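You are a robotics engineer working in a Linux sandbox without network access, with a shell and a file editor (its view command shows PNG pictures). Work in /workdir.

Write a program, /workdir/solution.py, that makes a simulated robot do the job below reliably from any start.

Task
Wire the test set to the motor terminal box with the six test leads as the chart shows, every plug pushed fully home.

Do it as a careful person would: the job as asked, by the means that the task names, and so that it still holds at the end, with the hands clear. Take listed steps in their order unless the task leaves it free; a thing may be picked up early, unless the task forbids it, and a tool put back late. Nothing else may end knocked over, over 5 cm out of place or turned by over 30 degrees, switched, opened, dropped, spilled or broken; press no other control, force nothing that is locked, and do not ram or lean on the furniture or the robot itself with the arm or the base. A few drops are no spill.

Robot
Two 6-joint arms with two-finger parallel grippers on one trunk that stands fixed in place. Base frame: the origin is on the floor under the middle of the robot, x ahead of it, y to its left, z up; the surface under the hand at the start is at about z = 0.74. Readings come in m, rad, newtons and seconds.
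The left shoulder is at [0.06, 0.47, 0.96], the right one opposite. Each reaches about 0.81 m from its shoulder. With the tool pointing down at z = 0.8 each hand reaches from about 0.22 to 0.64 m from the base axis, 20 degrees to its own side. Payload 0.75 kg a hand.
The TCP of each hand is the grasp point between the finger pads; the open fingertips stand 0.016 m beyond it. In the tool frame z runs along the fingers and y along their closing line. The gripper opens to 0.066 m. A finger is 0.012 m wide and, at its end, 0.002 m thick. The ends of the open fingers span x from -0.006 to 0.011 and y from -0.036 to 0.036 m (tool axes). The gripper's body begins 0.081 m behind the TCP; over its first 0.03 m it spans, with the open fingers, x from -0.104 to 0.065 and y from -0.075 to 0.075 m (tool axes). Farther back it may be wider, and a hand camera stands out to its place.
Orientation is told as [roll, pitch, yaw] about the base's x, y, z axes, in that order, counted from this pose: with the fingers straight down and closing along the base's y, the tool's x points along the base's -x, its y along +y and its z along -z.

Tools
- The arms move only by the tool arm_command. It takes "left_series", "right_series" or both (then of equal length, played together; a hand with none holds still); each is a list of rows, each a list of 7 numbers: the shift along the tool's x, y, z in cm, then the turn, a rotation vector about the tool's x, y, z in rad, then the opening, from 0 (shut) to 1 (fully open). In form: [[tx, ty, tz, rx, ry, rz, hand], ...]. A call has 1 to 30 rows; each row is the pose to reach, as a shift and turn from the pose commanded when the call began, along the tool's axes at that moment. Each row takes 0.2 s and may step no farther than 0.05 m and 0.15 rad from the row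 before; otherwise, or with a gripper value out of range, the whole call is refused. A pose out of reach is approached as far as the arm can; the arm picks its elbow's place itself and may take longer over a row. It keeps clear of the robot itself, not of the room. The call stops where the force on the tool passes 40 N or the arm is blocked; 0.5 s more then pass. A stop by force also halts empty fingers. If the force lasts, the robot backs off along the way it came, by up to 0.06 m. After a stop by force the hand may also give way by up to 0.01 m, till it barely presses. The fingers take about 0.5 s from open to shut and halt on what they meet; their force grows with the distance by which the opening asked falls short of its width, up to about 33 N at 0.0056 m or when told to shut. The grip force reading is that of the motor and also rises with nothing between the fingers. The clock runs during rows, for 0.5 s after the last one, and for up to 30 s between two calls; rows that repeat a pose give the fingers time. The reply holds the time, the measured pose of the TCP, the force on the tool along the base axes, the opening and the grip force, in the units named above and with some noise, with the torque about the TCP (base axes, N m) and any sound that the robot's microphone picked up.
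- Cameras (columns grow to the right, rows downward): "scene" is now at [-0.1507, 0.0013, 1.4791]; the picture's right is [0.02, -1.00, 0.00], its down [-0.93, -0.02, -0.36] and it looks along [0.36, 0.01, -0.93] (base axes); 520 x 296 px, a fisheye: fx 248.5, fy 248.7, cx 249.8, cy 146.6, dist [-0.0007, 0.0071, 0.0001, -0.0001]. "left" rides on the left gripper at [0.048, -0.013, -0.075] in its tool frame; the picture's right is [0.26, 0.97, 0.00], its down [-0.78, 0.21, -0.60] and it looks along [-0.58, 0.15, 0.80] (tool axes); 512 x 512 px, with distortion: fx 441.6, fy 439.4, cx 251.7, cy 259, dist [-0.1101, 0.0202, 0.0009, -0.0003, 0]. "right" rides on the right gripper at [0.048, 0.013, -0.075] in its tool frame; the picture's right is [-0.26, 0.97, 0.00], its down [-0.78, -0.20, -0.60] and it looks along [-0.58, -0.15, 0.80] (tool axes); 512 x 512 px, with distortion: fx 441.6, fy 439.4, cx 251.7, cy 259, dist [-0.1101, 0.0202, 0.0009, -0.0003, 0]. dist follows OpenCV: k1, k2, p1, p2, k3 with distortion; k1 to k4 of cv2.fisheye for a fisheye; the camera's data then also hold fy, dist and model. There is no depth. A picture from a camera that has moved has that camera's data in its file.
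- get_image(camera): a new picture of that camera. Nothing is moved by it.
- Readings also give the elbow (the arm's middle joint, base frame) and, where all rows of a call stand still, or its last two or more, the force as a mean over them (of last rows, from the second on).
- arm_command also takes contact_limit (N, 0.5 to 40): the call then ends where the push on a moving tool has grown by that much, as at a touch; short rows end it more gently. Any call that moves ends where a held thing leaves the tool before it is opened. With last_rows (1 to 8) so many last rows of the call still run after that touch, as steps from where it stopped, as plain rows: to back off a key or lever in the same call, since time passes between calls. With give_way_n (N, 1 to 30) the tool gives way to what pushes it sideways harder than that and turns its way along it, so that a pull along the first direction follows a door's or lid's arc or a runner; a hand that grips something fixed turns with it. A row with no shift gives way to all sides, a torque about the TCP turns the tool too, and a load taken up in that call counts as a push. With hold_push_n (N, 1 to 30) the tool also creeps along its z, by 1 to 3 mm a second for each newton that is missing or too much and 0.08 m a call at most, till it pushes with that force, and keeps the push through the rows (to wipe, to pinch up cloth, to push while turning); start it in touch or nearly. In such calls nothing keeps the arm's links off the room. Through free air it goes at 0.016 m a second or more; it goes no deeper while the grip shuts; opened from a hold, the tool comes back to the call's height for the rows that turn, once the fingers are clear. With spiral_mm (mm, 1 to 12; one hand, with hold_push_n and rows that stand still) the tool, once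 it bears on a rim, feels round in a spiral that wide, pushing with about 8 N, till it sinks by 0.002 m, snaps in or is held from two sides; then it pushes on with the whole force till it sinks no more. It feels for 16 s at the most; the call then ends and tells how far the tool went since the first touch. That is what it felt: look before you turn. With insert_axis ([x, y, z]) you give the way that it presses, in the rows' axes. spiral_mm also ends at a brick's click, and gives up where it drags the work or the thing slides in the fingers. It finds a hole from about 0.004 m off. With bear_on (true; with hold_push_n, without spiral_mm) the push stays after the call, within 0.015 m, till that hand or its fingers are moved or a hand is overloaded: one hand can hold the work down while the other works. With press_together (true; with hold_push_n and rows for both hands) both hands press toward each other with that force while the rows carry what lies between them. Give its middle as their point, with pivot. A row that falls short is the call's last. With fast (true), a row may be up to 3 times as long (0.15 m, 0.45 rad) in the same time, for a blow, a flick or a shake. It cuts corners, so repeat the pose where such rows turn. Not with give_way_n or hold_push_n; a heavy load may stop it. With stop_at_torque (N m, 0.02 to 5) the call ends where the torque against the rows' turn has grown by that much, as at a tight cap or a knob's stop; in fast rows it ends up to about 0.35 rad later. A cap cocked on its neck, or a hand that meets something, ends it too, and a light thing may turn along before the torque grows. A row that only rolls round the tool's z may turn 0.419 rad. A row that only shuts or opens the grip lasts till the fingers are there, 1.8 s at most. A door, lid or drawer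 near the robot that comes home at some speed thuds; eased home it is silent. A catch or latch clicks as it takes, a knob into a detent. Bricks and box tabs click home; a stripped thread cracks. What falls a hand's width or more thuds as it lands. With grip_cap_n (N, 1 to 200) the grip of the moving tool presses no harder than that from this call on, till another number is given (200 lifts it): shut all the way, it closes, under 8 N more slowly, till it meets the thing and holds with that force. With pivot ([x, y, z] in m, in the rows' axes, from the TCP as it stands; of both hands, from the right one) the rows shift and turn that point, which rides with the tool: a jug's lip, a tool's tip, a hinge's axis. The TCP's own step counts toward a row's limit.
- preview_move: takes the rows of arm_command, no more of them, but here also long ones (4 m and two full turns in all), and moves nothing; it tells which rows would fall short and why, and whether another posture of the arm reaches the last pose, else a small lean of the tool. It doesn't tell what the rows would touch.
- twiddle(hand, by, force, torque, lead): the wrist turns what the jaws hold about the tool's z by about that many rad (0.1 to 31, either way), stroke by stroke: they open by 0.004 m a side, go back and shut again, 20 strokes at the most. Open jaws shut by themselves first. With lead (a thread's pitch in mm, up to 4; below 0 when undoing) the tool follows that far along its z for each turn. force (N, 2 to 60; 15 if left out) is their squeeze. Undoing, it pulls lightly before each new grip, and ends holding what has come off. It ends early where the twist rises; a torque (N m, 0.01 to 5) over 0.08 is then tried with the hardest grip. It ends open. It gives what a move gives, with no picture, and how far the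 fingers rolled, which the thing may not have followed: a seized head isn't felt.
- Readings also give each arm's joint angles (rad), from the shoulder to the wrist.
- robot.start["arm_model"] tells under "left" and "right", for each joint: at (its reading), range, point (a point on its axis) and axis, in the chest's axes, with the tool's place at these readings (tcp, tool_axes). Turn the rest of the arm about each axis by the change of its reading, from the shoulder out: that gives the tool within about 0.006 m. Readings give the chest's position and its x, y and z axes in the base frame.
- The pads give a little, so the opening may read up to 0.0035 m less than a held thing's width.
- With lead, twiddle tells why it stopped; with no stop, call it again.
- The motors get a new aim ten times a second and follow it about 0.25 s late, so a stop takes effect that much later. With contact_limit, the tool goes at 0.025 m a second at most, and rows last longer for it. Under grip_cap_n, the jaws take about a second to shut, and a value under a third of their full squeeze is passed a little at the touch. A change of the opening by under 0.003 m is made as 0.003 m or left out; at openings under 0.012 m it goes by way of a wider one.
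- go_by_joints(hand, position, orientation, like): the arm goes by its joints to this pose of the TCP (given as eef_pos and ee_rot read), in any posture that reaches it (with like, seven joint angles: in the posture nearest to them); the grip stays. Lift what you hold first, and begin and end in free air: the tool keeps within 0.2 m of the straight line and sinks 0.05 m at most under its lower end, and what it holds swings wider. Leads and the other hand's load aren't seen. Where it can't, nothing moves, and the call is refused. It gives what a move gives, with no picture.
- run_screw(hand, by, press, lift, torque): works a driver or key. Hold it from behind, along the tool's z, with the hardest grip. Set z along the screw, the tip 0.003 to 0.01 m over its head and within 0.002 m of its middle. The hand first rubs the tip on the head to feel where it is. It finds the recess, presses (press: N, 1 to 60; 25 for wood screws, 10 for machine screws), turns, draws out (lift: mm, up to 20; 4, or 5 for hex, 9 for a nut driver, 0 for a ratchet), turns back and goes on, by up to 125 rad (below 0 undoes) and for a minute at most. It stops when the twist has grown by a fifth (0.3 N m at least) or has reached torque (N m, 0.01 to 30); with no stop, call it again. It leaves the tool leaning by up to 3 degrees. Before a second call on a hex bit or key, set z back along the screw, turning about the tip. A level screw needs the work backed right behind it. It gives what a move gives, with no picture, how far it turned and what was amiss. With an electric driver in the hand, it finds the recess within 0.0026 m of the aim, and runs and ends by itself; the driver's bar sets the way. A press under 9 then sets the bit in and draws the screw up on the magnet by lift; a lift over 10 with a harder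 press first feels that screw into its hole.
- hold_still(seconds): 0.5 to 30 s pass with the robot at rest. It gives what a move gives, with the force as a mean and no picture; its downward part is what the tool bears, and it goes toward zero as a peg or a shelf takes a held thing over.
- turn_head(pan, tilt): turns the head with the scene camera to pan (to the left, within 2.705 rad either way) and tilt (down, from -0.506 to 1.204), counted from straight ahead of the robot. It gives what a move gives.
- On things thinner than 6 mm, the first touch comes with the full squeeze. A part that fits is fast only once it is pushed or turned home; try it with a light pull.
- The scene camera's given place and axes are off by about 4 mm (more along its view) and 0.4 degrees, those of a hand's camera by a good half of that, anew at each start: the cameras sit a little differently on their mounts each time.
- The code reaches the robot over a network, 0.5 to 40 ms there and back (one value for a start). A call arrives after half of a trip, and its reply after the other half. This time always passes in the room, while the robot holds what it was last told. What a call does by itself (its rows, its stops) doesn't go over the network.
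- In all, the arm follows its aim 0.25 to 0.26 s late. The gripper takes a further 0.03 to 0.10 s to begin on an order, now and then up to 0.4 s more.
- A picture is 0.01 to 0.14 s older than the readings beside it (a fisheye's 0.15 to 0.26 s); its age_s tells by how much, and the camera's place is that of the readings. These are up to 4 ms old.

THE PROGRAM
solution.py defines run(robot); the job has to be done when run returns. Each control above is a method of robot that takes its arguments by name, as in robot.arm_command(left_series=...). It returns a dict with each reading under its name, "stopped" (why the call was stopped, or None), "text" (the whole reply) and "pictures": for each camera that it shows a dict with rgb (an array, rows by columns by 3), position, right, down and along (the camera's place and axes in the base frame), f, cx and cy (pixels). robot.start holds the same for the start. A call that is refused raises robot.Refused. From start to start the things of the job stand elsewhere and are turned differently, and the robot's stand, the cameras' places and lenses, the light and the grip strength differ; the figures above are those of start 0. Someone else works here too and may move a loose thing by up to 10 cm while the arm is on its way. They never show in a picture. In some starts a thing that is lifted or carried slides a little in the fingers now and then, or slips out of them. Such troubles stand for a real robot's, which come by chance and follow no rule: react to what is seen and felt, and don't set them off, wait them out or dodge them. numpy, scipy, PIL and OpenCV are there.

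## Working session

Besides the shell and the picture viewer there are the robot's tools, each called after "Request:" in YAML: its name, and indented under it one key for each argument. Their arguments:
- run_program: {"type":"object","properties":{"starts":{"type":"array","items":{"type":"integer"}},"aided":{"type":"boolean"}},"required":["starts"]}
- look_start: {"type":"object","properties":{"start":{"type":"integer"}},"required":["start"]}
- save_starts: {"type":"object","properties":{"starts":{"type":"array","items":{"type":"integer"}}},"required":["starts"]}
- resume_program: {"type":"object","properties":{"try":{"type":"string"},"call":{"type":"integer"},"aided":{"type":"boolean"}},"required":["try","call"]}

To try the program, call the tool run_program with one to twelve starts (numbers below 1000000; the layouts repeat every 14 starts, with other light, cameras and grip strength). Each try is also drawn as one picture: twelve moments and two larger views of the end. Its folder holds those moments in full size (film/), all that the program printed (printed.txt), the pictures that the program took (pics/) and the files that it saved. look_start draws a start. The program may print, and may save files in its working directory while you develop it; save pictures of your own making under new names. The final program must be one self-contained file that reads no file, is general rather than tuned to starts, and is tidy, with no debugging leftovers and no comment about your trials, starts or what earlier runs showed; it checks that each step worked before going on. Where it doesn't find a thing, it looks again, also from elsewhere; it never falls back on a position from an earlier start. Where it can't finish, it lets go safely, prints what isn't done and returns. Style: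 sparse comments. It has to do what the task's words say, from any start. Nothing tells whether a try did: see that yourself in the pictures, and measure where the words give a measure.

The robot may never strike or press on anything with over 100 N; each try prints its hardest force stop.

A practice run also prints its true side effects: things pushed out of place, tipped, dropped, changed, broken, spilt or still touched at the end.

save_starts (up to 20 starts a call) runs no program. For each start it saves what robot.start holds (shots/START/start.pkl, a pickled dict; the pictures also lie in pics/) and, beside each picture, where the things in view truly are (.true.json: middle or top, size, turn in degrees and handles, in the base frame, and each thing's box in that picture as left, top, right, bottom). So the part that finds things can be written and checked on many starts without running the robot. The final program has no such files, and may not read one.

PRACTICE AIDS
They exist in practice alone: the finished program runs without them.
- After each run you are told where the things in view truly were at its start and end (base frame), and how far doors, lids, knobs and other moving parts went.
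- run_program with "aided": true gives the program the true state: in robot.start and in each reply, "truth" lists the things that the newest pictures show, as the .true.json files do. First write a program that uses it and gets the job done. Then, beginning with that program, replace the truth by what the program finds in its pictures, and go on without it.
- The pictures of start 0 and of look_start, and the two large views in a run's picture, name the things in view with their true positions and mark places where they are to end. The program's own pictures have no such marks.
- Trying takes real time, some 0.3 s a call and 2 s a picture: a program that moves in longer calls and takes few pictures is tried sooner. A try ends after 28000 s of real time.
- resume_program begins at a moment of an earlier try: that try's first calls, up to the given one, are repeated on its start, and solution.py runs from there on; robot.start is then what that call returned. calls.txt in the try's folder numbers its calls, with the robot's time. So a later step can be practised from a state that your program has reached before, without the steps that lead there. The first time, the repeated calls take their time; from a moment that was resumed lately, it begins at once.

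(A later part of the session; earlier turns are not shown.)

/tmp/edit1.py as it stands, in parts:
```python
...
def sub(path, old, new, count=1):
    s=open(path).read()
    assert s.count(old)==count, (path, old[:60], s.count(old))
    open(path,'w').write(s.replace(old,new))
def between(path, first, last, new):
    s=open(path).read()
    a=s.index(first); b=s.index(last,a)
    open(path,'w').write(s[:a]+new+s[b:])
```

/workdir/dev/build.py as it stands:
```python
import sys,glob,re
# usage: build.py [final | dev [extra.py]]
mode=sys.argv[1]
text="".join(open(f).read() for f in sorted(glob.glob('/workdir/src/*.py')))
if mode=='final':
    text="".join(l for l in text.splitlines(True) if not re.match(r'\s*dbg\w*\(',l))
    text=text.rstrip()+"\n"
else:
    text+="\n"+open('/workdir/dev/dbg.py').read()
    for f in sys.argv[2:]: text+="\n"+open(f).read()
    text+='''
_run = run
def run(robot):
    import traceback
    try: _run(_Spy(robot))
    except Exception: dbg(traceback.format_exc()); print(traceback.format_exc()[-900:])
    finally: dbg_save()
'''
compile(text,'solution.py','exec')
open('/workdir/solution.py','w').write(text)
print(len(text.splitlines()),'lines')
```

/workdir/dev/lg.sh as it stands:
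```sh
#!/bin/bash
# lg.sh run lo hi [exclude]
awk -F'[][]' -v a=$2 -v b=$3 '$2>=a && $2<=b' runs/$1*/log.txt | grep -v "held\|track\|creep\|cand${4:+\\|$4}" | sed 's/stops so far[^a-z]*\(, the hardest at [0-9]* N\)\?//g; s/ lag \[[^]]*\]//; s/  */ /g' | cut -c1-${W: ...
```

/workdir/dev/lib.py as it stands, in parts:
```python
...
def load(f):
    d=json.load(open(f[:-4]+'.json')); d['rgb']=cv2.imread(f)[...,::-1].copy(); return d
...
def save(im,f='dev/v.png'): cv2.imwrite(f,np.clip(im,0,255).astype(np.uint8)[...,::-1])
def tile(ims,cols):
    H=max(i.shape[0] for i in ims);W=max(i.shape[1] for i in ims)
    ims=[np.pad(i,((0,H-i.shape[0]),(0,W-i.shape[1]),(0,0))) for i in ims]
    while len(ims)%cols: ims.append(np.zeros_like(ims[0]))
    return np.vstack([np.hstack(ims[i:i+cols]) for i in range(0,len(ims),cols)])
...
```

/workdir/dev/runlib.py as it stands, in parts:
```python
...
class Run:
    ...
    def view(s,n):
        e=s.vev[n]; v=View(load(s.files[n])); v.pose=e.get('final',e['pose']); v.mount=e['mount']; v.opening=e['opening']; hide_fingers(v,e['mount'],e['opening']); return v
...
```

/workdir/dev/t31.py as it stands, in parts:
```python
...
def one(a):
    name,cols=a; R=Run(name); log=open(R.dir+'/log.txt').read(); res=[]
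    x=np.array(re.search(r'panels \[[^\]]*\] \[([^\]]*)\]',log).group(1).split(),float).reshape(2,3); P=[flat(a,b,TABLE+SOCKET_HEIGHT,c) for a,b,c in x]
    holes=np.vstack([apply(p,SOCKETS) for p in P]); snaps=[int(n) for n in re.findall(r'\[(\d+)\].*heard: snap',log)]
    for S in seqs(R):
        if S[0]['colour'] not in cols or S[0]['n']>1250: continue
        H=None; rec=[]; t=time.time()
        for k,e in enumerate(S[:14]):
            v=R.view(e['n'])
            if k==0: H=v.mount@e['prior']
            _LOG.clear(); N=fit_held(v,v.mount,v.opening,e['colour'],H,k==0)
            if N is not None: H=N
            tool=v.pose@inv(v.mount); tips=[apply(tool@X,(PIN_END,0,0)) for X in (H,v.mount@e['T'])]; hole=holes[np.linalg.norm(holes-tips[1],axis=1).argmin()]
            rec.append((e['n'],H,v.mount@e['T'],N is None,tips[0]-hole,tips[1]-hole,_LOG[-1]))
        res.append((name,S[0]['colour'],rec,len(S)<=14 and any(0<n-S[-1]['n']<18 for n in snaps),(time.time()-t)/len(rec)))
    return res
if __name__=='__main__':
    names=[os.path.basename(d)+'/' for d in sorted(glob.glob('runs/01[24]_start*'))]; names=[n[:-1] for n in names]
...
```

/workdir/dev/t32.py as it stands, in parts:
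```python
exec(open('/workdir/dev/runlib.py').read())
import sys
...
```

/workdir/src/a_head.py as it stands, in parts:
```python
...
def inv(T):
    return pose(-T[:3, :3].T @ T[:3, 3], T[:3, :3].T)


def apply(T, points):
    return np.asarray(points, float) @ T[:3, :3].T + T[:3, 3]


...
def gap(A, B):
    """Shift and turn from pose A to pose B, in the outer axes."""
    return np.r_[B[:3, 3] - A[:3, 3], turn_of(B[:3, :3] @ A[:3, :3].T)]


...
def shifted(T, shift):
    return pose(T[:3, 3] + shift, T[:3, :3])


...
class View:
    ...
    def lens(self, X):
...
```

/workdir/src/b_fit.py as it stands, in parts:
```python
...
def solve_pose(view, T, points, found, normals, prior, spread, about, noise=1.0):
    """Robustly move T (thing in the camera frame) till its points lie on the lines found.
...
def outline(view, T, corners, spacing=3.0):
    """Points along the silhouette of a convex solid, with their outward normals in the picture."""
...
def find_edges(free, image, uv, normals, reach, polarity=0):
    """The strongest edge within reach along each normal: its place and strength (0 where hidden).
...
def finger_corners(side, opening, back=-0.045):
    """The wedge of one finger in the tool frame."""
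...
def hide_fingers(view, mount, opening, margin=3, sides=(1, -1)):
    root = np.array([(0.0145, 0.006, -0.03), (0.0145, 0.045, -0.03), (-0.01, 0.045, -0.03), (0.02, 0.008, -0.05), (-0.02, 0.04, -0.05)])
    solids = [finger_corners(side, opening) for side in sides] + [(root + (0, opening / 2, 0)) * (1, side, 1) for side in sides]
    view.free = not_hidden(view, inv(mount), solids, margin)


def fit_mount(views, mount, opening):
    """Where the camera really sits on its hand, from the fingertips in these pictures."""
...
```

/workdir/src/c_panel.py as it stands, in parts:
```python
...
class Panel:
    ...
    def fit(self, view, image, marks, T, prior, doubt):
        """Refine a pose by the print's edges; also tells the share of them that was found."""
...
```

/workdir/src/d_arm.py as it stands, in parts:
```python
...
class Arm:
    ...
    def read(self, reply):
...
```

```bash
cd /workdir && cat dev/runlib.py; sed -n 1,22p runs/014_start12/log.txt | cut -c1-160
```

```text
exec(open('/workdir/dev/lib.py').read())
class Run:
    def __init__(s,name):
        s.dir=sorted(glob.glob(f'/workdir/runs/{name}*'))[0]; s.ev=pickle.load(open(s.dir+'/ev.pkl','rb'))
        files=[f for f in sorted(glob.glob(s.dir+'/pics/*.png'),key=lambda f:int(os.path.basename(f).split('_')[0])) if 'scene' not in f and not os.path.basename(f).startswith('000')]
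        s.vev=[e for e in s.ev if e['kind']=='view']; s.files={e['n']:f for e,f in zip(s.vev,files)}; s.vev={e['n']:e for e in s.vev}
        if len(files)!=len(s.vev): print('mismatch',len(files),len(s.vev))
    def view(s,n):
        e=s.vev[n]; v=View(load(s.files[n])); v.pose=e.get('final',e['pose']); v.mount=e['mount']; v.opening=e['opening']; hide_fingers(v,e['mount'],e['opening']); return v
    def data(s,n,kind): return [e for e in s.ev if e['n']==n and e['kind']==kind]

def show(name,ns,cols=4,sc=0.8,box=None,gamma=0.7):
    R=Run(name) if isinstance(name,str) else name; out=[]
    for n in ns:
        v=R.view(n); im=cv2.resize(255*(v.rgb/255)**gamma,None,fx=sc,fy=sc,interpolation=cv2.INTER_CUBIC if sc>1 else cv2.INTER_AREA)
        for d in R.data(n,'fit')[-1:]: draw(v,d['T'],im,(0,255,0) if d.get('colour')!='green' else (255,0,255),sc)
        im=im[::-1,::-1]
        if box: im=im[int(box[1]*sc):int(box[3]*sc),int(box[0]*sc):int(box[2]*sc)]
        im=np.ascontiguousarray(im.clip(0,255).astype(np.uint8)); cv2.putText(im,str(n),(5,20),0,0.7,(255,0,255),2); out.append(im)
    save(tile(out,cols))
[1]   mv left [ 248.1  399.9 1050.4] q [0.53, -0.75, 2.26, -0.18, 1.33, 0.55] lag [1.6 2.2 3.4] F [ 1.7 -2.2  2.8] op 0.0659 
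[2]   mv right [ 249.  -400.6 1051.6] q [0.53, -0.75, 2.26, -0.18, 1.33, 0.55] lag [ 0.  -1.7  1.9] F [2.  1.8 3. ] op 0.0659 
[4] box 0.8032 [0.54  0.137 0.795] 0
[4] box 0.7727 [ 0.54  -0.135  0.795] 0
[4] chart 0.7032 [0.765 0.235 0.957]
[5]   mv left [283.3 150.  972.4] q [1.1, 0.01, 1.89, -0.31, 1.05, 1.05] lag [ 1.9 -4.8  8.6] F [-1.8  5.3 -0.9] op 0.0659 
[6] learn [1.  1.  1.  1.  0.  0.7 1.  0.9 1.  0.2] 0.1809 0.9984
[7]   mv left [ 262.2  149.9 1027.7] q [1.12, -0.04, 1.75, -0.22, 1.28, 0.99] lag [-0.8 -2.6 15.5] F [ 0.5 -0.1 -3.7] op 0.0659 
[8] learn [1.  1.  0.9 0.8 0.  0.7 1.  1.  1.  0. ] 0.1183 1
[9]   mv left [ 264.9  175.9 1027.4] q [1.07, -0.11, 1.83, -0.21, 1.26, 0.95] lag [ 0.2  1.3 10.6] F [ 2.4 -6.   1.4] op 0.0659 
[10] learn [0.  0.9 1.  0.8 0.7 0.  0.9 0.9 0.  0.3] 0.2207 1
[11]   mv left [ 262.3  125.2 1028.9] q [1.15, 0.04, 1.65, -0.22, 1.32, 1.01] lag [-0.1 -4.   8.9] F [-1.9  5.9 -2.5] op 0.0659 
[12] learn [1.  1.  1.  1.  0.  0.8 1.  1.  1.  1. ] 0.1329 1
[13]   mv left [413.  64. 922.] q [0.94, 0.5, 1.36, -0.26, 1.02, 0.78] lag [ 4.4 -3.7 12. ] F [-5.2  6.5 -0.3] op 0.0659 
[15]   mv left [443.5 219.2 877.2] q [0.63, 0.26, 1.94, -0.24, 0.54, 0.47] lag [ 2.8 -1.1 15.4] F [ 5.7 -4.5 -2.4] op 0.0659 
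[16] mount left 0.7735 [-2.  -3.2  7.4 -0.1 -0.   0.2]
[17]   mv left [279.7 319.2 981.2] q [0.78, -0.44, 2.31, -0.28, 1.04, 0.9] lag [-0.5 -0.5  5.4] F [ 3.9 -2.4  1.3] op 0.0659 
[18]   mv left [ 248.1  398.9 1051.2] q [0.53, -0.75, 2.26, -0.17, 1.33, 0.54] lag [2.9 0.7 8.4] F [-0.9 -0.3 -3.3] op 0.0659 
[19]   mv right [ 284.9 -148.4  971.7] q [1.1, 0.02, 1.88, -0.31, 1.05, 1.05] lag [1.5 5.5 9.7] F [-2.4 -6.3 -1.3] op 0.0659 
[20] learn [0.7 1.  1.  1.  1.  1.  0.9 0.9 0.  1. ] 0.08033 0.9193
[21]   mv right [ 264.1 -147.4 1029.3] q [1.12, -0.02, 1.73, -0.22, 1.29, 0.99] lag [-1.4  3.2 15.4] F [ 0.1 -0.2 -3.6] op 0.0659 
[22] learn [1. 1. 1. 1. 1. 1. 1. 1. 0. 1.] 0.06637 0.9939
```

```bash
cd /workdir && cat dev/lib.py | head -40; cat > dev/t33.py <<'EOF'
exec(open('/workdir/dev/runlib.py').read())
import re,sys
def mount_views(R,arm):
    log=open(R.dir+'/log.txt').read()
    ns=[int(n) for n in re.findall(r'\[(\d+)\] mount',log)]
    lo,hi=(0,ns[0]) if arm==0 else (ns[0],ns[1])
    return [R.view(n) for n in R.vev if lo<n<=hi]
if __name__=='__main__':
    out=[]
    for a in sys.argv[1:]:
        s,arm=a.split(':'); R=Run('0'+s.replace('_','_start')); V=mount_views(R,int(arm))
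        M,q=fit_mount(V,V[0].mount,V[0].opening); print(a,q,gap(V[0].mount,M)[:3]*1e3)
        im=np.exp(np.mean([np.log(v.rgb+20) for v in V],0))-20; sc=1.4
        im=cv2.resize(255*(im/255).clip(0)**0.7,None,fx=sc,fy=sc).astype(np.float32)
        for T,c in ((inv(V[0].mount),(255,0,0)),(inv(M),(0,255,0))):
            for side in (1,-1):
                p,_=outline(V[0],T,finger_corners(side,V[0].opening),4.0)
                for u in V[0].lens(apply(T,p))*sc: cv2.circle(im,tuple(u.round().astype(int)),1,c,-1)
        out.append(im.clip(0,255).astype(np.uint8))
    save(tile(out,2))
EOF
python dev/build.py dev >/dev/null; python dev/t33.py 14_12:0 14_13:0
```

```text
import glob, json, pickle, os
os.chdir('/workdir')
for _f in sorted(glob.glob('src/*.py'))+['dev/dbg.py']: exec(compile(open(_f).read(),_f,'exec'))
np.set_printoptions(suppress=True,precision=4,linewidth=200)
def load(f):
    d=json.load(open(f[:-4]+'.json')); d['rgb']=cv2.imread(f)[...,::-1].copy(); return d
class Fake:
    def __init__(s,i): s.start=pickle.load(open(f'shots/{i}/start.pkl','rb'))
def save(im,f='dev/v.png'): cv2.imwrite(f,np.clip(im,0,255).astype(np.uint8)[...,::-1])
def tile(ims,cols):
    H=max(i.shape[0] for i in ims);W=max(i.shape[1] for i in ims)
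    ims=[np.pad(i,((0,H-i.shape[0]),(0,W-i.shape[1]),(0,0))) for i in ims]
    while len(ims)%cols: ims.append(np.zeros_like(ims[0]))
    return np.vstack([np.hstack(ims[i:i+cols]) for i in range(0,len(ims),cols)])
def draw(v,T,im=None,col=(255,0,255),sc=1):
    im=v.rgb.copy() if im is None else im
    p,n,k=plug_outline(v,T)
    for u in (v.lens(apply(T,p))+0.5)*sc-0.5:
        x,y=u.round().astype(int)
        if 0<=x<im.shape[1] and 0<=y<im.shape[0]: im[y:y+2,x:x+2]=col
    return im
def crop(v,T,half=60,sc=3,col=(255,0,255)):
    im=cv2.resize(v.rgb,None,fx=sc,fy=sc,interpolation=cv2.INTER_CUBIC); draw(v,T,im,col,sc)
    x,y=(v.lens(T[:3,3])*sc).astype(int); h=half*sc
    return np.pad(im,((h,h),(h,h),(0,0)))[y:y+2*h,x:x+2*h][::-1,::-1]
14_12:0 0.7735042735042735 [-1.9955 -3.2165  7.4416]
14_13:0 0.9866666666666667 [ 1.5331 -1.2742 -5.8306]
```

View /workdir/dev/v.png

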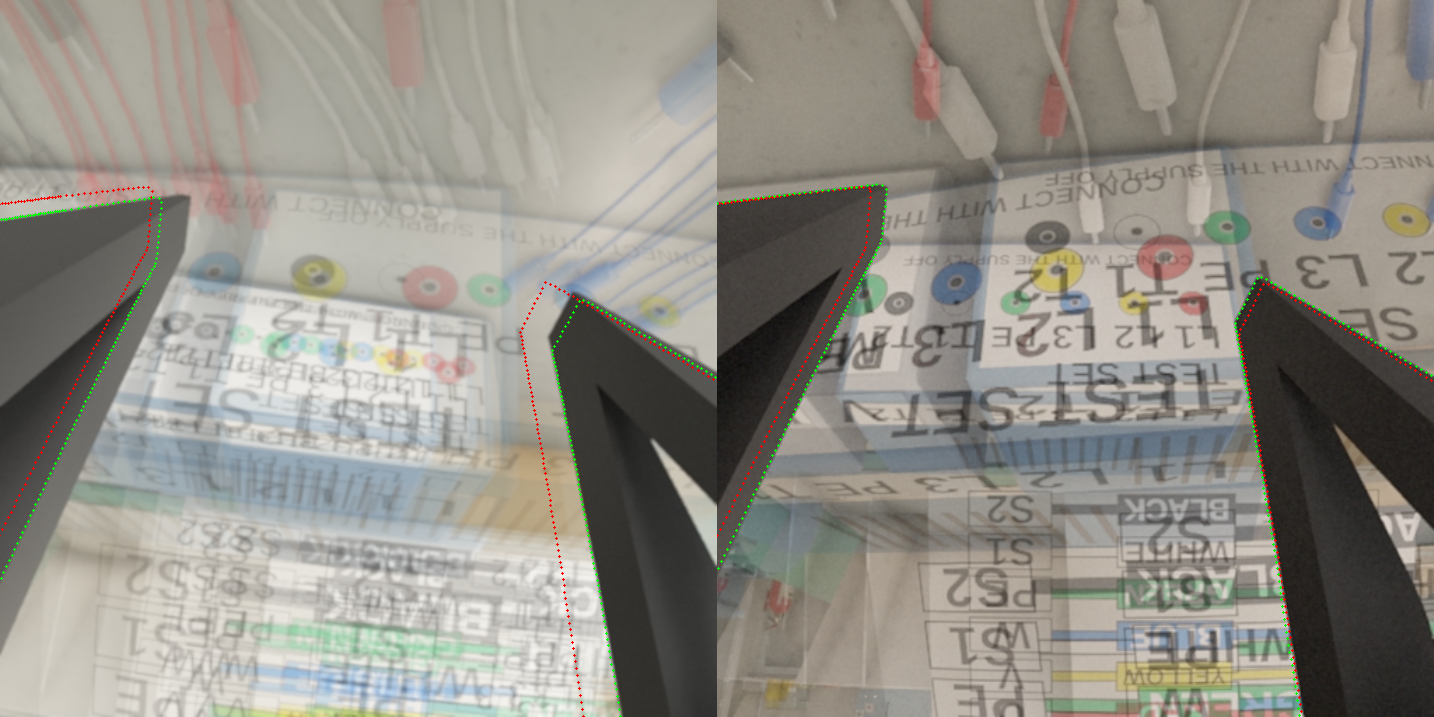

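```bash
cd /workdir && cat > /tmp/e.py <<'EOF'
exec(open('/tmp/edit1.py').read())
between('src/b_fit.py','def fit_mount','return inv(T), np.mean(miss < 1.5) if keep.sum() > 60 else 0','''def fit_mount(views, mount, opening):
    """Where the camera really sits on its hand, from the fingertips in these pictures; also the share of their outline found."""
    view, prior, fits = views[0], inv(mount), []
    image = np.mean([np.log(v.rgb.mean(2) + 20) for v in views], 0) * 100
    for shift in itertools.product((0, -0.004, 0.004), (0, -0.004, 0.004), [0]):
        T = shifted(prior, shift)
        for reach in (20, 10, 4, 2):
            parts = [outline(view, T, finger_corners(side, opening), 2.0) for side in (1, -1)]
            points, normals = (np.vstack(x) for x in zip(*parts))
            uv = view.lens(apply(T, points))
            found, strength = find_edges(np.ones_like(view.free), image, uv, normals, reach, -1)
            shown = (points[:, 2] > -0.004) & (np.abs(uv - np.array(image.shape[::-1]) / 2).max(1) < 0.48 * len(image))
            keep = shown & (strength > 2)
            if keep.sum() < 60:
                break
            T, miss = solve_pose(view, T, points[keep], found[keep], normals[keep], prior, np.r_[[0.003] * 3, [2e-4] * 3], np.eye(4))
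        else:
            fits.append((inv(T), (strength[keep] * (miss < 1.5)).sum() / shown.sum(), (miss < 1.5).sum() / shown.sum()))
    return max(fits, key=lambda fit: fit[1], default=(mount, 0, 0))[::2]''')
EOF
cat /tmp/edit1.py; python /tmp/e.py; tail -25 src/b_fit.py
```

```text
import re
def sub(path, old, new, count=1):
    s=open(path).read()
    assert s.count(old)==count, (path, old[:60], s.count(old))
    open(path,'w').write(s.replace(old,new))
def between(path, first, last, new):
    s=open(path).read()
    a=s.index(first); b=s.index(last,a)
    open(path,'w').write(s[:a]+new+s[b:])
    solids = [finger_corners(side, opening) for side in sides] + [(root + (0, opening / 2, 0)) * (1, side, 1) for side in sides]
    view.free = not_hidden(view, inv(mount), solids, margin)


def fit_mount(views, mount, opening):
    """Where the camera really sits on its hand, from the fingertips in these pictures; also the share of their outline found."""
    view, prior, fits = views[0], inv(mount), []
    image = np.mean([np.log(v.rgb.mean(2) + 20) for v in views], 0) * 100
    for shift in itertools.product((0, -0.004, 0.004), (0, -0.004, 0.004), [0]):
        T = shifted(prior, shift)
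        for reach in (20, 10, 4, 2):
            parts = [outline(view, T, finger_corners(side, opening), 2.0) for side in (1, -1)]
            points, normals = (np.vstack(x) for x in zip(*parts))
            uv = view.lens(apply(T, points))
            found, strength = find_edges(np.ones_like(view.free), image, uv, normals, reach, -1)
            shown = (points[:, 2] > -0.004) & (np.abs(uv - np.array(image.shape[::-1]) / 2).max(1) < 0.48 * len(image))
            keep = shown & (strength > 2)
            if keep.sum() < 60:
                break
            T, miss = solve_pose(view, T, points[keep], found[keep], normals[keep], prior, np.r_[[0.003] * 3, [2e-4] * 3], np.eye(4))
        else:
            fits.append((inv(T), (strength[keep] * (miss < 1.5)).sum() / shown.sum(), (miss < 1.5).sum() / shown.sum()))
    return max(fits, key=lambda fit: fit[1], default=(mount, 0, 0))[::2]return inv(T), np.mean(miss < 1.5) if keep.sum() > 60 else 0
```

```bash
cd /workdir && cat > /tmp/e.py <<'EOF'
exec(open('/tmp/edit1.py').read())
sub('src/b_fit.py','[::2]return inv(T), np.mean(miss < 1.5) if keep.sum() > 60 else 0','[::2]')
EOF
python /tmp/e.py; cat > dev/t34.py <<'EOF'
exec(open('/workdir/dev/t33.py').read().split("if __name__")[0])
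import time
from multiprocessing import Pool
def one(name):
    R=Run(name); log=open(R.dir+'/log.txt').read(); old=re.findall(r'mount \w+ (\S+) \[([^\]]*)\]',log); out=[]
    for arm in (0,1):
        V=mount_views(R,arm); t=time.time(); M,q=fit_mount(V,V[0].mount,V[0].opening); o=np.array(old[arm][1].split(),float)[:3]
        out.append((name,arm,round(q,2),old[arm][0],(gap(V[0].mount,M)[:3]*1e3).round(1),(gap(V[0].mount,M)[:3]*1e3-o).round(1),round(time.time()-t,1),M))
    return out
names=[os.path.basename(d) for d in sorted(glob.glob('runs/01[24]_start*'))]
with Pool(2) as p: r=sum(p.map(one,[n+'/' if False else n for n in names]),[])
for x in r:
    if np.abs(x[5]).max()>0.4 or x[2]<0.9: print(*x[:-1])
pickle.dump({(x[0],x[1]):x[-1] for x in r},open('/tmp/mounts.pkl','wb'))
EOF
python dev/t34.py
```

```text
012_start0 0 0.8 0.7977 [-0.6 -0.7  0.5] [ 0.  0. -0.] 0.3
012_start3 1 0.81 0.8123 [ 0.4 -2.   2. ] [-0.  0. -0.] 0.3
012_start4 1 0.84 0.8377 [-4.8 -2.6  2.8] [-0. -0.  0.] 0.3
014_start10 0 0.89 0.8973 [-2.2  0.7  1.8] [-0.  0.  0.] 0.3
014_start12 0 0.95 0.7735 [ 0.1 -5.8 -0.4] [ 2.1 -2.6 -7.8] 0.3
014_start6 1 0.8 0.8045 [-3.3  0.7  2.5] [-0.  0. -0.] 0.3
```

```bash
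cd /workdir && python dev/t33.py 12_4:1 14_6:1 12_0:0 12_3:1 && python -c "
import cv2; im=cv2.imread('dev/v.png'); cv2.imwrite('dev/v.png',cv2.resize(im,None,fx=0.8,fy=0.8,interpolation=cv2.INTER_AREA))"
```

```text
12_4:1 0.8376623376623377 [-4.8043 -2.6126  2.8093]
14_6:1 0.8045112781954887 [-3.3416  0.7029  2.4675]
12_0:0 0.7976653696498055 [-0.617  -0.7087  0.5052]
12_3:1 0.8122605363984674 [ 0.3747 -1.9696  1.9762]
```

View /workdir/dev/v.png

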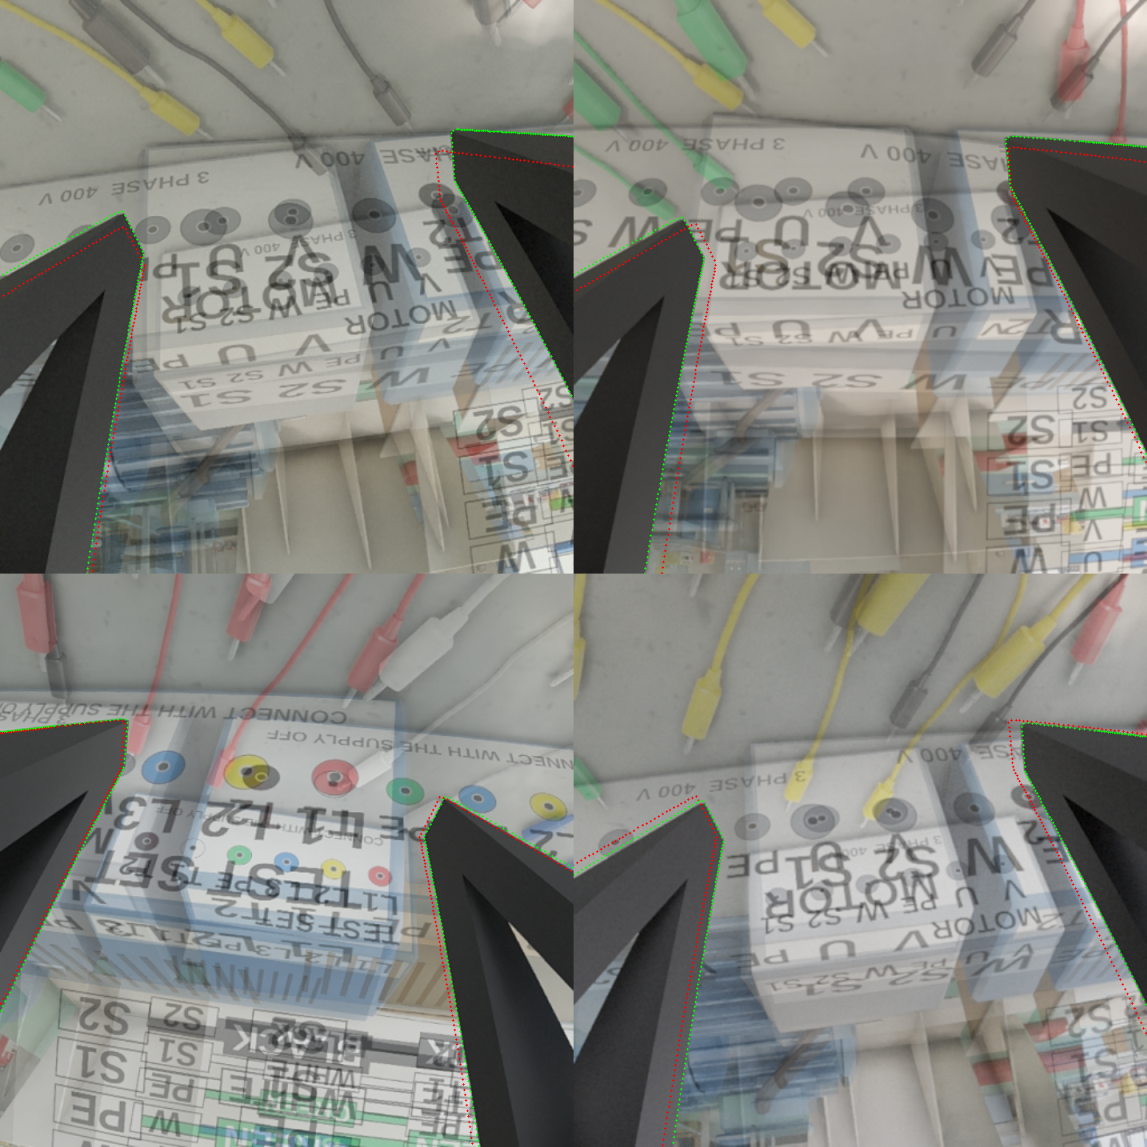

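```bash
cd /workdir && cat >> dev/runlib.py <<'EOF'

_view=Run.view
def _patched(s,n):
    v=_view(s,n)
    if s.dir.endswith('014_start12') and v.mount[1,3]<0 and n>16:
        v.old=v.mount; v.mount=pickle.load(open('/tmp/mounts.pkl','rb'))[('014_start12',0)]; hide_fingers(v,v.mount,v.opening)
    return v
Run.view=_patched
EOF
sed -i "s/if k==0: H=v.mount@e\['prior'\]/if k==0: H=getattr(v,'old',v.mount)@e['prior']/" dev/t31.py; time python dev/t31.py white,black,red,yellow,green,blue
```

```text
Still running in the background as job /tmp/bash_jobs.1000/3ffa53fafcf7 (pid 5315).
```

```bash
cd /workdir && dev/lg.sh 014_start6 606 626 | cut -c1-200 | head -60; echo; dev/lg.sh 014_start11 460 474 | cut -c1-200 | head -40
```

```text
[606] seat [ 0.3 -0.4 0.1 27.4 -2.8 17.4] [1. 0. 1.] [1. 0. 1.]
[606] == seated green (1, 2) True 0.01727
[607] mv right [ 486.4 -118.5 845.4] q [0.8, 0.6, 1.51, -0.5, 0.71, 1.15] F [ 7.5 7.6 -3.5] op 0.0239 
[608] mv right [ 468.5 -115.3 871.2] q [0.83, 0.53, 1.54, -0.48, 0.77, 1.13] F [ 6.3 6.6 -1.9] op 0.0239 
[609] mv right [271.6 3.7 889. ] q [1.13, 0.63, 1.21, 0.07, 1.29, 0.86] F [-4.7 -9.7 -0.3] op 0.0657 
[610] plugs green [([334.0, -3.0], 51, 0.91)]
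[610] == direct green left [ 0.3343 -0.0032] 51 (0, 3)
[611] mv right [ 281.2 -322.3 983.2] q [0.75, -0.45, 2.32, -0.2, 1.03, 0.86] F [3.2 3.8 1.1] op 0.0657 
[612] mv right [ 249.1 -399.9 1049.1] q [0.5, -0.76, 2.28, -0.09, 1.3, 0.51] F [-1.1 0.6 -4. ] op 0.0657 
[613] mv left [324.2 -16.2 793.2] q [1.21, 1.13, 0.64, -0.39, 1.62, 2.12] F [ 0.6 -2.4 2.1] op 0.0243 
[614] refit [1. 0.9 1. ] [1. 1. 1.] 0.9842
[614] hover [334.6 -4.1 745.8] 49.76 0.000911
[615] mv left [330.6 -5.2 768.2] q [1.2, 1.12, 0.74, -0.4, 1.53, 2.11] F [ 2.5 -7.8 -0.5] op 0.0243 
[616] refit [1. 0.9 1. ] [1. 1. 1.] 0.9887
[616] hover [336.1 -5.1 748.4] 49.78 0.001796
[617] mv left [330.5 -11.8 773.1] q [1.2, 1.14, 0.7, -0.41, 1.54, 2.1] F [-5.7 14.2 2.3] op 0.0243 
[618] refit [1. 0.9 1. ] [1. 1. 1.] 0.9888
[618] hover [336.3 -5.7 748.3] 49.9 0.0006917
[619] mv left [335.2 -8.7 760.8] q [1.2, 1.15, 0.73, -0.41, 1.51, 2.11] F [ 2.1 -10.2 9. ] op 0.0244 
[619] landed [ 1. -0.5 1. ]
[620] mv left [335.2 -8.7 760.8] q [1.2, 1.15, 0.73, -0.41, 1.51, 2.11] F [-2.9 5.9 10.8] op 0.0246 
[620] landed [ 1. -0.4 1. ]
[621] mv left [334.9 -8.8 760.9] q [1.2, 1.15, 0.72, -0.41, 1.51, 2.11] F [-3.7 8.6 1.3] op 0.0243 
[622] mv left [334.8 -8.9 761. ] q [1.2, 1.15, 0.72, -0.41, 1.51, 2.11] F [-4.3 10.6 1.1] op 0.0118 
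[623] mv left [321.7 -24.8 802.4] q [1.22, 1.16, 0.56, -0.4, 1.66, 2.08] F [-4.2 12.6 0.6] op 0.0118 
[624] !! setback no clear way to [0.46 0.11 0.82]
[625] mv left [318.8 -25.3 798.7] q [1.22, 1.16, 0.57, -0.4, 1.65, 2.08] F [0.31 0.34 0.65] op 0.0238 
[625] !! setback a green plug was not found
[625] !! setback a blue plug was not found
[625] !! setback the left hand cannot reach [ 0.3 -0.05 0.88]
[625] !! setback the left hand cannot reach [ 0.3 -0.05 0.88]
[625] !! setback the left hand cannot reach [ 0.3 -0.05 0.88]
[625] !! setback the left hand cannot reach [ 0.3 -0.05 0.88]
[625] !! setback the left hand cannot reach [ 0.3 -0.05 0.88]
[625] !! setback the left hand cannot reach [ 0.3 -0.05 0.88]
[625] !! setback the left hand cannot reach [ 0.3 -0.05 0.88]
[625] !! setback the left hand cannot reach [ 0.3 -0.05 0.88]
[625] !! setback the left hand cannot reach [ 0.3 -0.05 0.88]
[625] == home 0
[625] !! setback a green plug was not found
[625] !! setback a blue plug was not found
[625] !! setback the left hand cannot reach [ 0.3 -0.05 0.88]
[625] !! setback the left hand cannot reach [ 0.3 -0.05 0.88]
[625] !! setback the left hand cannot reach [ 0.3 -0.05 0.88]
[625] !! setback the left hand cannot reach [ 0.3 -0.05 0.88]
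[625] !! setback the left hand cannot reach [ 0.3 -0.05 0.88]
[625] !! setback the left hand cannot reach [ 0.3 -0.05 0.88]
[625] !! setback the left hand cannot reach [ 0.3 -0.05 0.88]
[625] !! setback the left hand cannot reach [ 0.3 -0.05 0.88]
[625] !! setback the left hand cannot reach [ 0.3 -0.05 0.88]
[625] == home 0
[625] !! setback a green plug was not found
[625] !! setback a blue plug was not found
[625] !! setback the left hand cannot reach [ 0.3 -0.05 0.88]
[625] !! setback the left hand cannot reach [ 0.3 -0.05 0.88]
[625] !! setback the left hand cannot reach [ 0.3 -0.05 0.88]
[625] !! setback the left hand cannot reach [ 0.3 -0.05 0.88]
[625] !! setback the left hand cannot reach [ 0.3 -0.05 0.88]
[625] !! setback the left hand cannot reach [ 0.3 -0.05 0.88]
[625] !! setback the left hand cannot reach [ 0.3 -0.05 0.88]

[460] plugs blue [([331.0, 13.0], -45, 0.94)]
[460] == direct blue right [0.3312 0.0133] -45 (1, 3)
[461] mv left [277.6 322. 978.2] q [0.81, -0.45, 2.33, -0.34, 1.0, 0.89] F [ 2.8 -3.8 1.4] op 0.0661 
[462] mv left [ 244.7 399.6 1047.1] q [0.56, -0.76, 2.28, -0.23, 1.31, 0.53] F [-1. -0.8 -3.6] op 0.0661 
[463] mv right [319.9 25.2 790.2] q [1.23, 1.14, 0.64, -0.42, 1.56, 2.09] F [2. 4.1 1.4] op 0.0241 
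[464] refit [1. 1. 1.] [1. 1. 1.] 0.9808
[464] hover [331.8 14. 748. ] -44.68 0.0008705
[465] mv right [324. 22.4 776.5] q [1.22, 1.15, 0.66, -0.43, 1.52, 2.09] F [0.5 3. 2.2] op 0.0241 
[466] refit [1. 1. 1.] [1. 1. 1.] 0.9983
[466] hover [331.7 13.7 748.1] -44.68 0.0002918
[467] mv right [330.1 18.3 760. ] q [1.21, 1.17, 0.68, -0.43, 1.48, 2.1] F [1.6 8.1 5.8] op 0.0241 
[467] landed [0.7 2.2 0.5]
[468] mv right [330.2 18.2 760. ] q [1.21, 1.17, 0.69, -0.44, 1.48, 2.1] F [1.1 7.3 8.4] op 0.0244 
[468] landed [0.8 2.2 0.5]
[469] mv right [330. 18.3 760. ] q [1.21, 1.17, 0.69, -0.44, 1.47, 2.1] F [2.7 9.2 1.4] op 0.0244 
[470] mv right [330.2 18.3 760.2] q [1.21, 1.17, 0.69, -0.44, 1.47, 2.1] F [0.7 1.4 0.1] op 0.0118 
[471] mv right [317. 28.9 799.4] q [1.24, 1.16, 0.57, -0.42, 1.62, 2.08] F [-1.4 -4.9 -2.9] op 0.0118 
[472] !! setback no clear way to [ 0.45 -0.2 0.82]
[473] mv right [317.3 30.3 798.3] q [1.24, 1.17, 0.56, -0.42, 1.62, 2.08] F [-0.6 -2.5 -2.5] op 0.0238 
[473] !! setback a blue plug was not found
[473] !! setback a white plug was not found
[473] !! setback a green plug was not found
[473] !! setback the right hand cannot reach [0.29 0.06 0.88]
[473] !! setback the right hand cannot reach [0.29 0.06 0.88]
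[473] !! setback the right hand cannot reach [0.29 0.06 0.88]
[473] !! setback the right hand cannot reach [0.29 0.06 0.88]
[473] !! setback the right hand cannot reach [0.29 0.06 0.88]
[473] !! setback the right hand cannot reach [0.29 0.06 0.88]
[473] !! setback the right hand cannot reach [0.29 0.06 0.88]
[473] == home 0
[473] !! setback a green plug was not found
[473] !! setback a blue plug was not found
[473] !! setback a white plug was not found
[473] !! setback the right hand cannot reach [0.29 0.06 0.88]
[473] !! setback the right hand cannot reach [0.29 0.06 0.88]
[473] !! setback the right hand cannot reach [0.29 0.06 0.88]
[473] !! setback the right hand cannot reach [0.29 0.06 0.88]
[473] !! setback the right hand cannot reach [0.29 0.06 0.88]
[473] !! setback the right hand cannot reach [0.29 0.06 0.88]
[473] !! setback the right hand cannot reach [0.29 0.06 0.88]
```

```bash
cd /workdir && dev/lg.sh 014_start13 596 660 'refit\|held\|creep' | cut -c1-150 | grep -v "seat \[" | head -90
```

```text
[596] mv left [276.9 38.8 881.7] q [1.08, 0.52, 1.43, 0.09, 1.19, 0.87] F [-4. 7.2 -0.2] op 0.066 
[597] plugs white [([323.0, 37.0], -30, 0.91)]
[598] mv left [316. 327.9 946.3] q [0.48, -0.15, 2.13, 0.1, 1.15, 0.71] F [ 5.5 -3.3 0.2] op 0.066 
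[599] plugs white [([323.0, 37.0], -30, 0.91), ([337.0, 256.0], 46, 0.79)]
[599] == direct white left [0.3371 0.2563] 46 (0, 4)
[600] mv left [320.5 239.3 790.5] q [0.98, 0.43, 2.09, -0.58, 0.88, 2.33] F [ 1. -1.3 2.3] op 0.0238 
[601] hover [335.4 255.5 748.5] 47.63 0.001905
[602] mv left [326.7 245.1 773.5] q [0.95, 0.48, 2.09, -0.6, 0.84, 2.37] F [-2.8 3.4 2.9] op 0.0238 
[603] hover [336.2 256.9 747. ] 47.78 0.001602
[604] mv left [334.5 252.4 757.2] q [0.92, 0.52, 2.09, -0.64, 0.79, 2.4] F [ 0.2 -1.7 3.3] op 0.0238 
[604] landed [ 1.4 -1.2 -1.1]
[605] mv left [334.6 252.4 757.2] q [0.92, 0.52, 2.09, -0.65, 0.79, 2.41] F [-1.3 -0.1 12.2] op 0.0241 
[605] landed [ 1.5 -1.1 -1.2]
[606] mv left [334.4 252.3 757.4] q [0.93, 0.52, 2.09, -0.65, 0.79, 2.4] F [-2.5 1.1 3.5] op 0.0238 
[607] mv left [334.5 252.3 757.4] q [0.93, 0.52, 2.09, -0.65, 0.79, 2.41] F [-1.9 1. 2.1] op 0.0122 
[608] mv left [316.7 234.3 803.2] q [0.99, 0.4, 2.06, -0.53, 0.93, 2.32] F [ 0.2 1.4 -4.4] op 0.0122 
[610] mv left [450.1 181.9 822.8] q [0.75, 0.47, 1.84, -0.58, 0.57, 1.34] F [-5.2 4.2 1.7] op 0.0122 
[611] tip [-50.8 1.9 16.5] [-5.2 4.2 1.7] True
[612] mv left [473.5 180.9 807.4] q [0.71, 0.54, 1.76, -0.55, 0.55, 1.27] F [-6.3 4. 1.6] op 0.0122 
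[613] tip [-27.5 0.4 0.8] [-6.3 4. 1.6] True
[614] mv left [483.3 179.9 805.7] q [0.7, 0.56, 1.75, -0.6, 0.53, 1.3] F [-4.7 3.8 2.5] op 0.0122 
[615] tip [-17.6 -0.7 -0.3] [-4.7 3.8 2.5] True
[616] mv left [489.8 179.6 806.1] q [0.69, 0.57, 1.72, -0.58, 0.53, 1.27] F [-6.5 4.5 1.6] op 0.0122 
[617] tip [-10.9 -0.5 0.3] [-6.5 4.5 1.6] True
[618] mv left [495.6 179.4 805.9] q [0.68, 0.58, 1.7, -0.56, 0.54, 1.24] F [-6.6 4.5 1.5] op 0.0122 
[619] tip [-5.1 -1. -0.2] [-6.6 4.5 1.5] True
[620] mv left [500. 179.8 805.1] q [0.67, 0.59, 1.68, -0.55, 0.54, 1.22] F [-6.8 4.5 1.6] op 0.0122 
[621] tip [-0.9634 -0.438 -0.4943] [-6.8 4.5 1.6] True
[622] mv left [502.4 180.7 806.4] q [0.67, 0.59, 1.68, -0.55, 0.54, 1.23] F [-5.6 3.2 1.5] op 0.0122 
[623] tip [1.5 0.7 0.6] [-5.6 3.2 1.5] True
[624] mv left [504.8 180.3 806.3] q [0.67, 0.6, 1.67, -0.55, 0.54, 1.23] F [-8.1 5.1 2.2] op 0.0122 
[625] tip [3.8 0.3 0.7] [-8.1 5.1 2.2] True
[626] mv left [508.1 180.5 806.6] q [0.66, 0.6, 1.66, -0.54, 0.54, 1.21] F [-10.9 4. 0.4] op 0.0119 
[627] push 7 7.293 [-10.9 4. 0.4]
[628] mv left [511.6 180.5 806.8] q [0.65, 0.61, 1.65, -0.53, 0.54, 1.2] F [-16.1 4.5 -1.4] op 0.0119 
[629] push 13 11.06 [-16.1 4.5 -1.4]
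[630] mv left [513.5 180.2 807. ] q [0.65, 0.61, 1.64, -0.52, 0.54, 1.18] F [-20.4 3.8 -0.5] op 0.0119 
[631] push 18 12.56 [-20.4 3.8 -0.5]
[632] mv left [515.5 180.3 807. ] q [0.64, 0.61, 1.64, -0.51, 0.53, 1.17] F [-24.8 5.1 -2.4] op 0.0119 
[633] push 22 15.19 [-24.8 5.1 -2.4]
[634] mv left [517.8 180.5 806.7] q [0.64, 0.62, 1.63, -0.5, 0.54, 1.16] F [-29.2 6.1 -0.6] op 0.0119 
[635] push 25 16.74 [-29.2 6.1 -0.6]
[636] mv left [517.8 180.6 806.9] q [0.64, 0.62, 1.63, -0.5, 0.53, 1.16] F [-30.2 5. -1.2] op 0.0119 
[637] push 28 16.73 [-30.2 5. -1.2]
[638] mv left [517.9 180.6 806.9] q [0.64, 0.62, 1.63, -0.49, 0.54, 1.15] F [-31.1 3.7 -1.4] op 0.0119 
[639] push 31 16.76 [-31.1 3.7 -1.4]
[640] mv left [517.9 180.6 806.9] q [0.64, 0.62, 1.63, -0.49, 0.54, 1.15] F [-33.8 4.3 -2.2] op 0.0119 
[641] push 34 16.87 [-33.8 4.3 -2.2]
[642] mv left [517.4 180.2 807. ] q [0.64, 0.62, 1.63, -0.48, 0.54, 1.15] F [-1.9 -0.7 1.8] op 0.0119 
[643] mv left [517.5 180.2 807.2] q [0.64, 0.62, 1.63, -0.48, 0.54, 1.15] F [ 0.18 -0.86 -0.22] op 0.0238 
[644] == seated white (0, 4) False 0.01744
[645] mv left [518.3 180.4 806.8] q [0.64, 0.62, 1.63, -0.48, 0.53, 1.14] F [ 0. -0.99 -0.06] op 0.0119 
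[646] mv left [518.4 180.6 806.8] q [0.64, 0.62, 1.63, -0.47, 0.53, 1.14] F [-6.5 0.9 -0.2] op 0.0119 
[647] push 7 17.15 [-6.5 0.9 -0.2]
[648] mv left [518.3 180.7 807. ] q [0.64, 0.62, 1.62, -0.47, 0.54, 1.13] F [-13.7 3. -2.2] op 0.0119 
[649] push 13 17.15 [-13.7 3. -2.2]
[650] mv left [518.3 180.5 807. ] q [0.63, 0.62, 1.62, -0.47, 0.54, 1.13] F [-13.8 -0.6 -3.1] op 0.0119 
[651] push 18 17.25 [-13.8 -0.6 -3.1]
[652] mv left [518.6 180.7 807.1] q [0.63, 0.62, 1.62, -0.46, 0.54, 1.12] F [-20.1 1.9 -3.3] op 0.0119 
[653] push 22 17.3 [-20.1 1.9 -3.3]
[654] mv left [518.6 180.7 806.9] q [0.63, 0.62, 1.62, -0.46, 0.53, 1.12] F [-20.1 0.4 -3.2] op 0.0119 
[655] push 25 17.32 [-20.1 0.4 -3.2]
[656] mv left [518.7 180.7 806.8] q [0.63, 0.62, 1.62, -0.46, 0.54, 1.12] F [-23.5 1. -3.1] op 0.0119 
[657] push 28 17.38 [-23.5 1. -3.1]
[658] mv left [518.8 180.9 806.8] q [0.63, 0.62, 1.62, -0.46, 0.54, 1.12] F [-24.2 -0.8 -2.9] op 0.0119 
[659] push 31 17.32 [-24.2 -0.8 -2.9]
[660] mv left [518.6 180.8 807. ] q [0.63, 0.62, 1.62, -0.46, 0.53, 1.12] F [-27. -0.7 -2.4] op 0.0119 
```

```bash
cd /workdir && cat dev/dbg.py; grep -n "heard" runs/014_start13/log.txt | sed 's/mv.*op//' | cut -c1-120; cat runs/014_start13/printed.txt | tail -5; sed -n 630,637p runs/014_start13/calls.txt | cut -c1-200; cat runs/01[24]_start*/log.txt | grep -o "heard:.*" | sed 's/[0-9.]\+/N/g' | sort | uniq -c
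```

```text
import pickle as _pk, time as _tm
_LOG, _EV, _N, _VIEWS = [], [], [0], []
_T, _T0 = {}, _tm.time()
def _fmt(x):
    if isinstance(x, np.ndarray): return np.array2string(x, precision=4 if np.abs(x).max(initial=0) < 1 else 1, suppress_small=True, max_line_width=300)
    if isinstance(x, (float, np.floating)): return "%.4g" % x
    return str(x)
def dbg(*a):
    s = " ".join(_fmt(x) for x in a); _LOG.append("[%d] %s" % (_N[0], s))
    if globals().get("ECHO"): print(s)
def _flush():
    while _VIEWS:
        k, v = _VIEWS.pop(); _EV[k]["final"] = v.pose.copy()
def dbg_view(arm, view):
    _flush()
    _VIEWS.append((len(_EV), view)); _EV.append(dict(kind="view", n=_N[0], arm=arm.name, pose=view.pose.copy(), mount=arm.mount.copy(), opening=arm.opening, q=arm.q.copy(), offset=arm.offset.copy()))
def dbg_move(arm, r):
    options = {}
    _EV.append(dict(kind="move", n=_N[0], arm=arm.name, aim=arm.aim.copy(), q=arm.q.copy(), options=options, stopped=r["stopped"], force=arm.force, tool=arm.tool, opening=arm.opening))
    extra = [l for l in r["text"].split("\n") if not l.startswith(("left_", "right_", "time_s", "chest", "head pan", "left joints", "right joints"))]
    dbg("  mv", arm.name, arm.tool[:3, 3] * 1e3, "q", arm.q.round(2).tolist(), "lag", (arm.aim[:3, 3] - arm.reading[:3, 3]) * 1e3, "F", arm.force, "op", arm.opening, r["stopped"] or "", *extra)
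def dbg_data(kind, **kw):
    _EV.append(dict(kind=kind, n=_N[0], **kw))
class _Spy:
    def __init__(s, r): s._r = r; s.start = r.start; s.Refused = r.Refused; s.truth = r.start.get("truth")
    def __getattr__(s, k):
        f = getattr(s._r, k)
        def g(**kw):
            if k != "preview_move": _N[0] += 1
            if _N[0] > globals().get("CAP", 1600): raise RuntimeError("call cap")
            t = _tm.time(); r = f(**kw); _T[k] = _T.get(k, 0) + _tm.time() - t
            if r.get("truth"): s.truth = r["truth"]; _EV.append(dict(kind="truth", n=_N[0], truth=r["truth"]))
            return r
        return g
def dbg_save():
    dbg("== time", round(_tm.time() - _T0), {k: round(v) for k, v in _T.items()})
    _flush()
    open("log.txt", "w").write("\n".join(_LOG) + "\n"); _pk.dump(_EV, open("ev.pkl", "wb"))
406:[142]    0.0119  heard: snap
500:[187]    0.0119  heard: snap
749:[296]    0.0119  heard: snap
840:[341]    0.0136  heard: snap
958:[402]    0.0119  heard: snap
1047:[445]    0.0119  heard: snap
1194:[524]   s so far: 1
1306:[567]   s so far: 1
1675:[765]   s so far: 1
1833:[856]   s so far: 1
1927:[901]   ped in row 3 (left hand): the arm was blocked; the commanded pose is now the measured one
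Not done: the white lead is not fully home at both ends.
630 777.4 s arm_command
631 777.4 s get_image
632 778.7 s arm_command
633 778.8 s get_image
634 780.1 s arm_command
635 780.1 s get_image
636 781.5 s arm_command
637 781.5 s get_image
    109 heard: snap
     48 heard: snap stops so far: N
      2 heard: snap stops so far: N stopped in row N (left hand): the arm was blocked; the commanded pose is now the measured one
      2 heard: snap stops so far: N stopped in row N (right hand): the arm was blocked; the commanded pose is now the measured one
     41 heard: snap stops so far: N, the hardest at N N
      1 heard: snap stops so far: N, the hardest at N N stopped in row N (right hand): the arm was blocked; the commanded pose is now the measured one
      2 heard: snap stops so far: N, the hardest at N N stopped in row N (right hand): the force on the tool passed its limit at N N (the readings are from after the stop); the commanded pose is now the measured one
      1 heard: thud
      2 heard: thud stops so far: N, the hardest at N N
      1 heard: thud, thud
```

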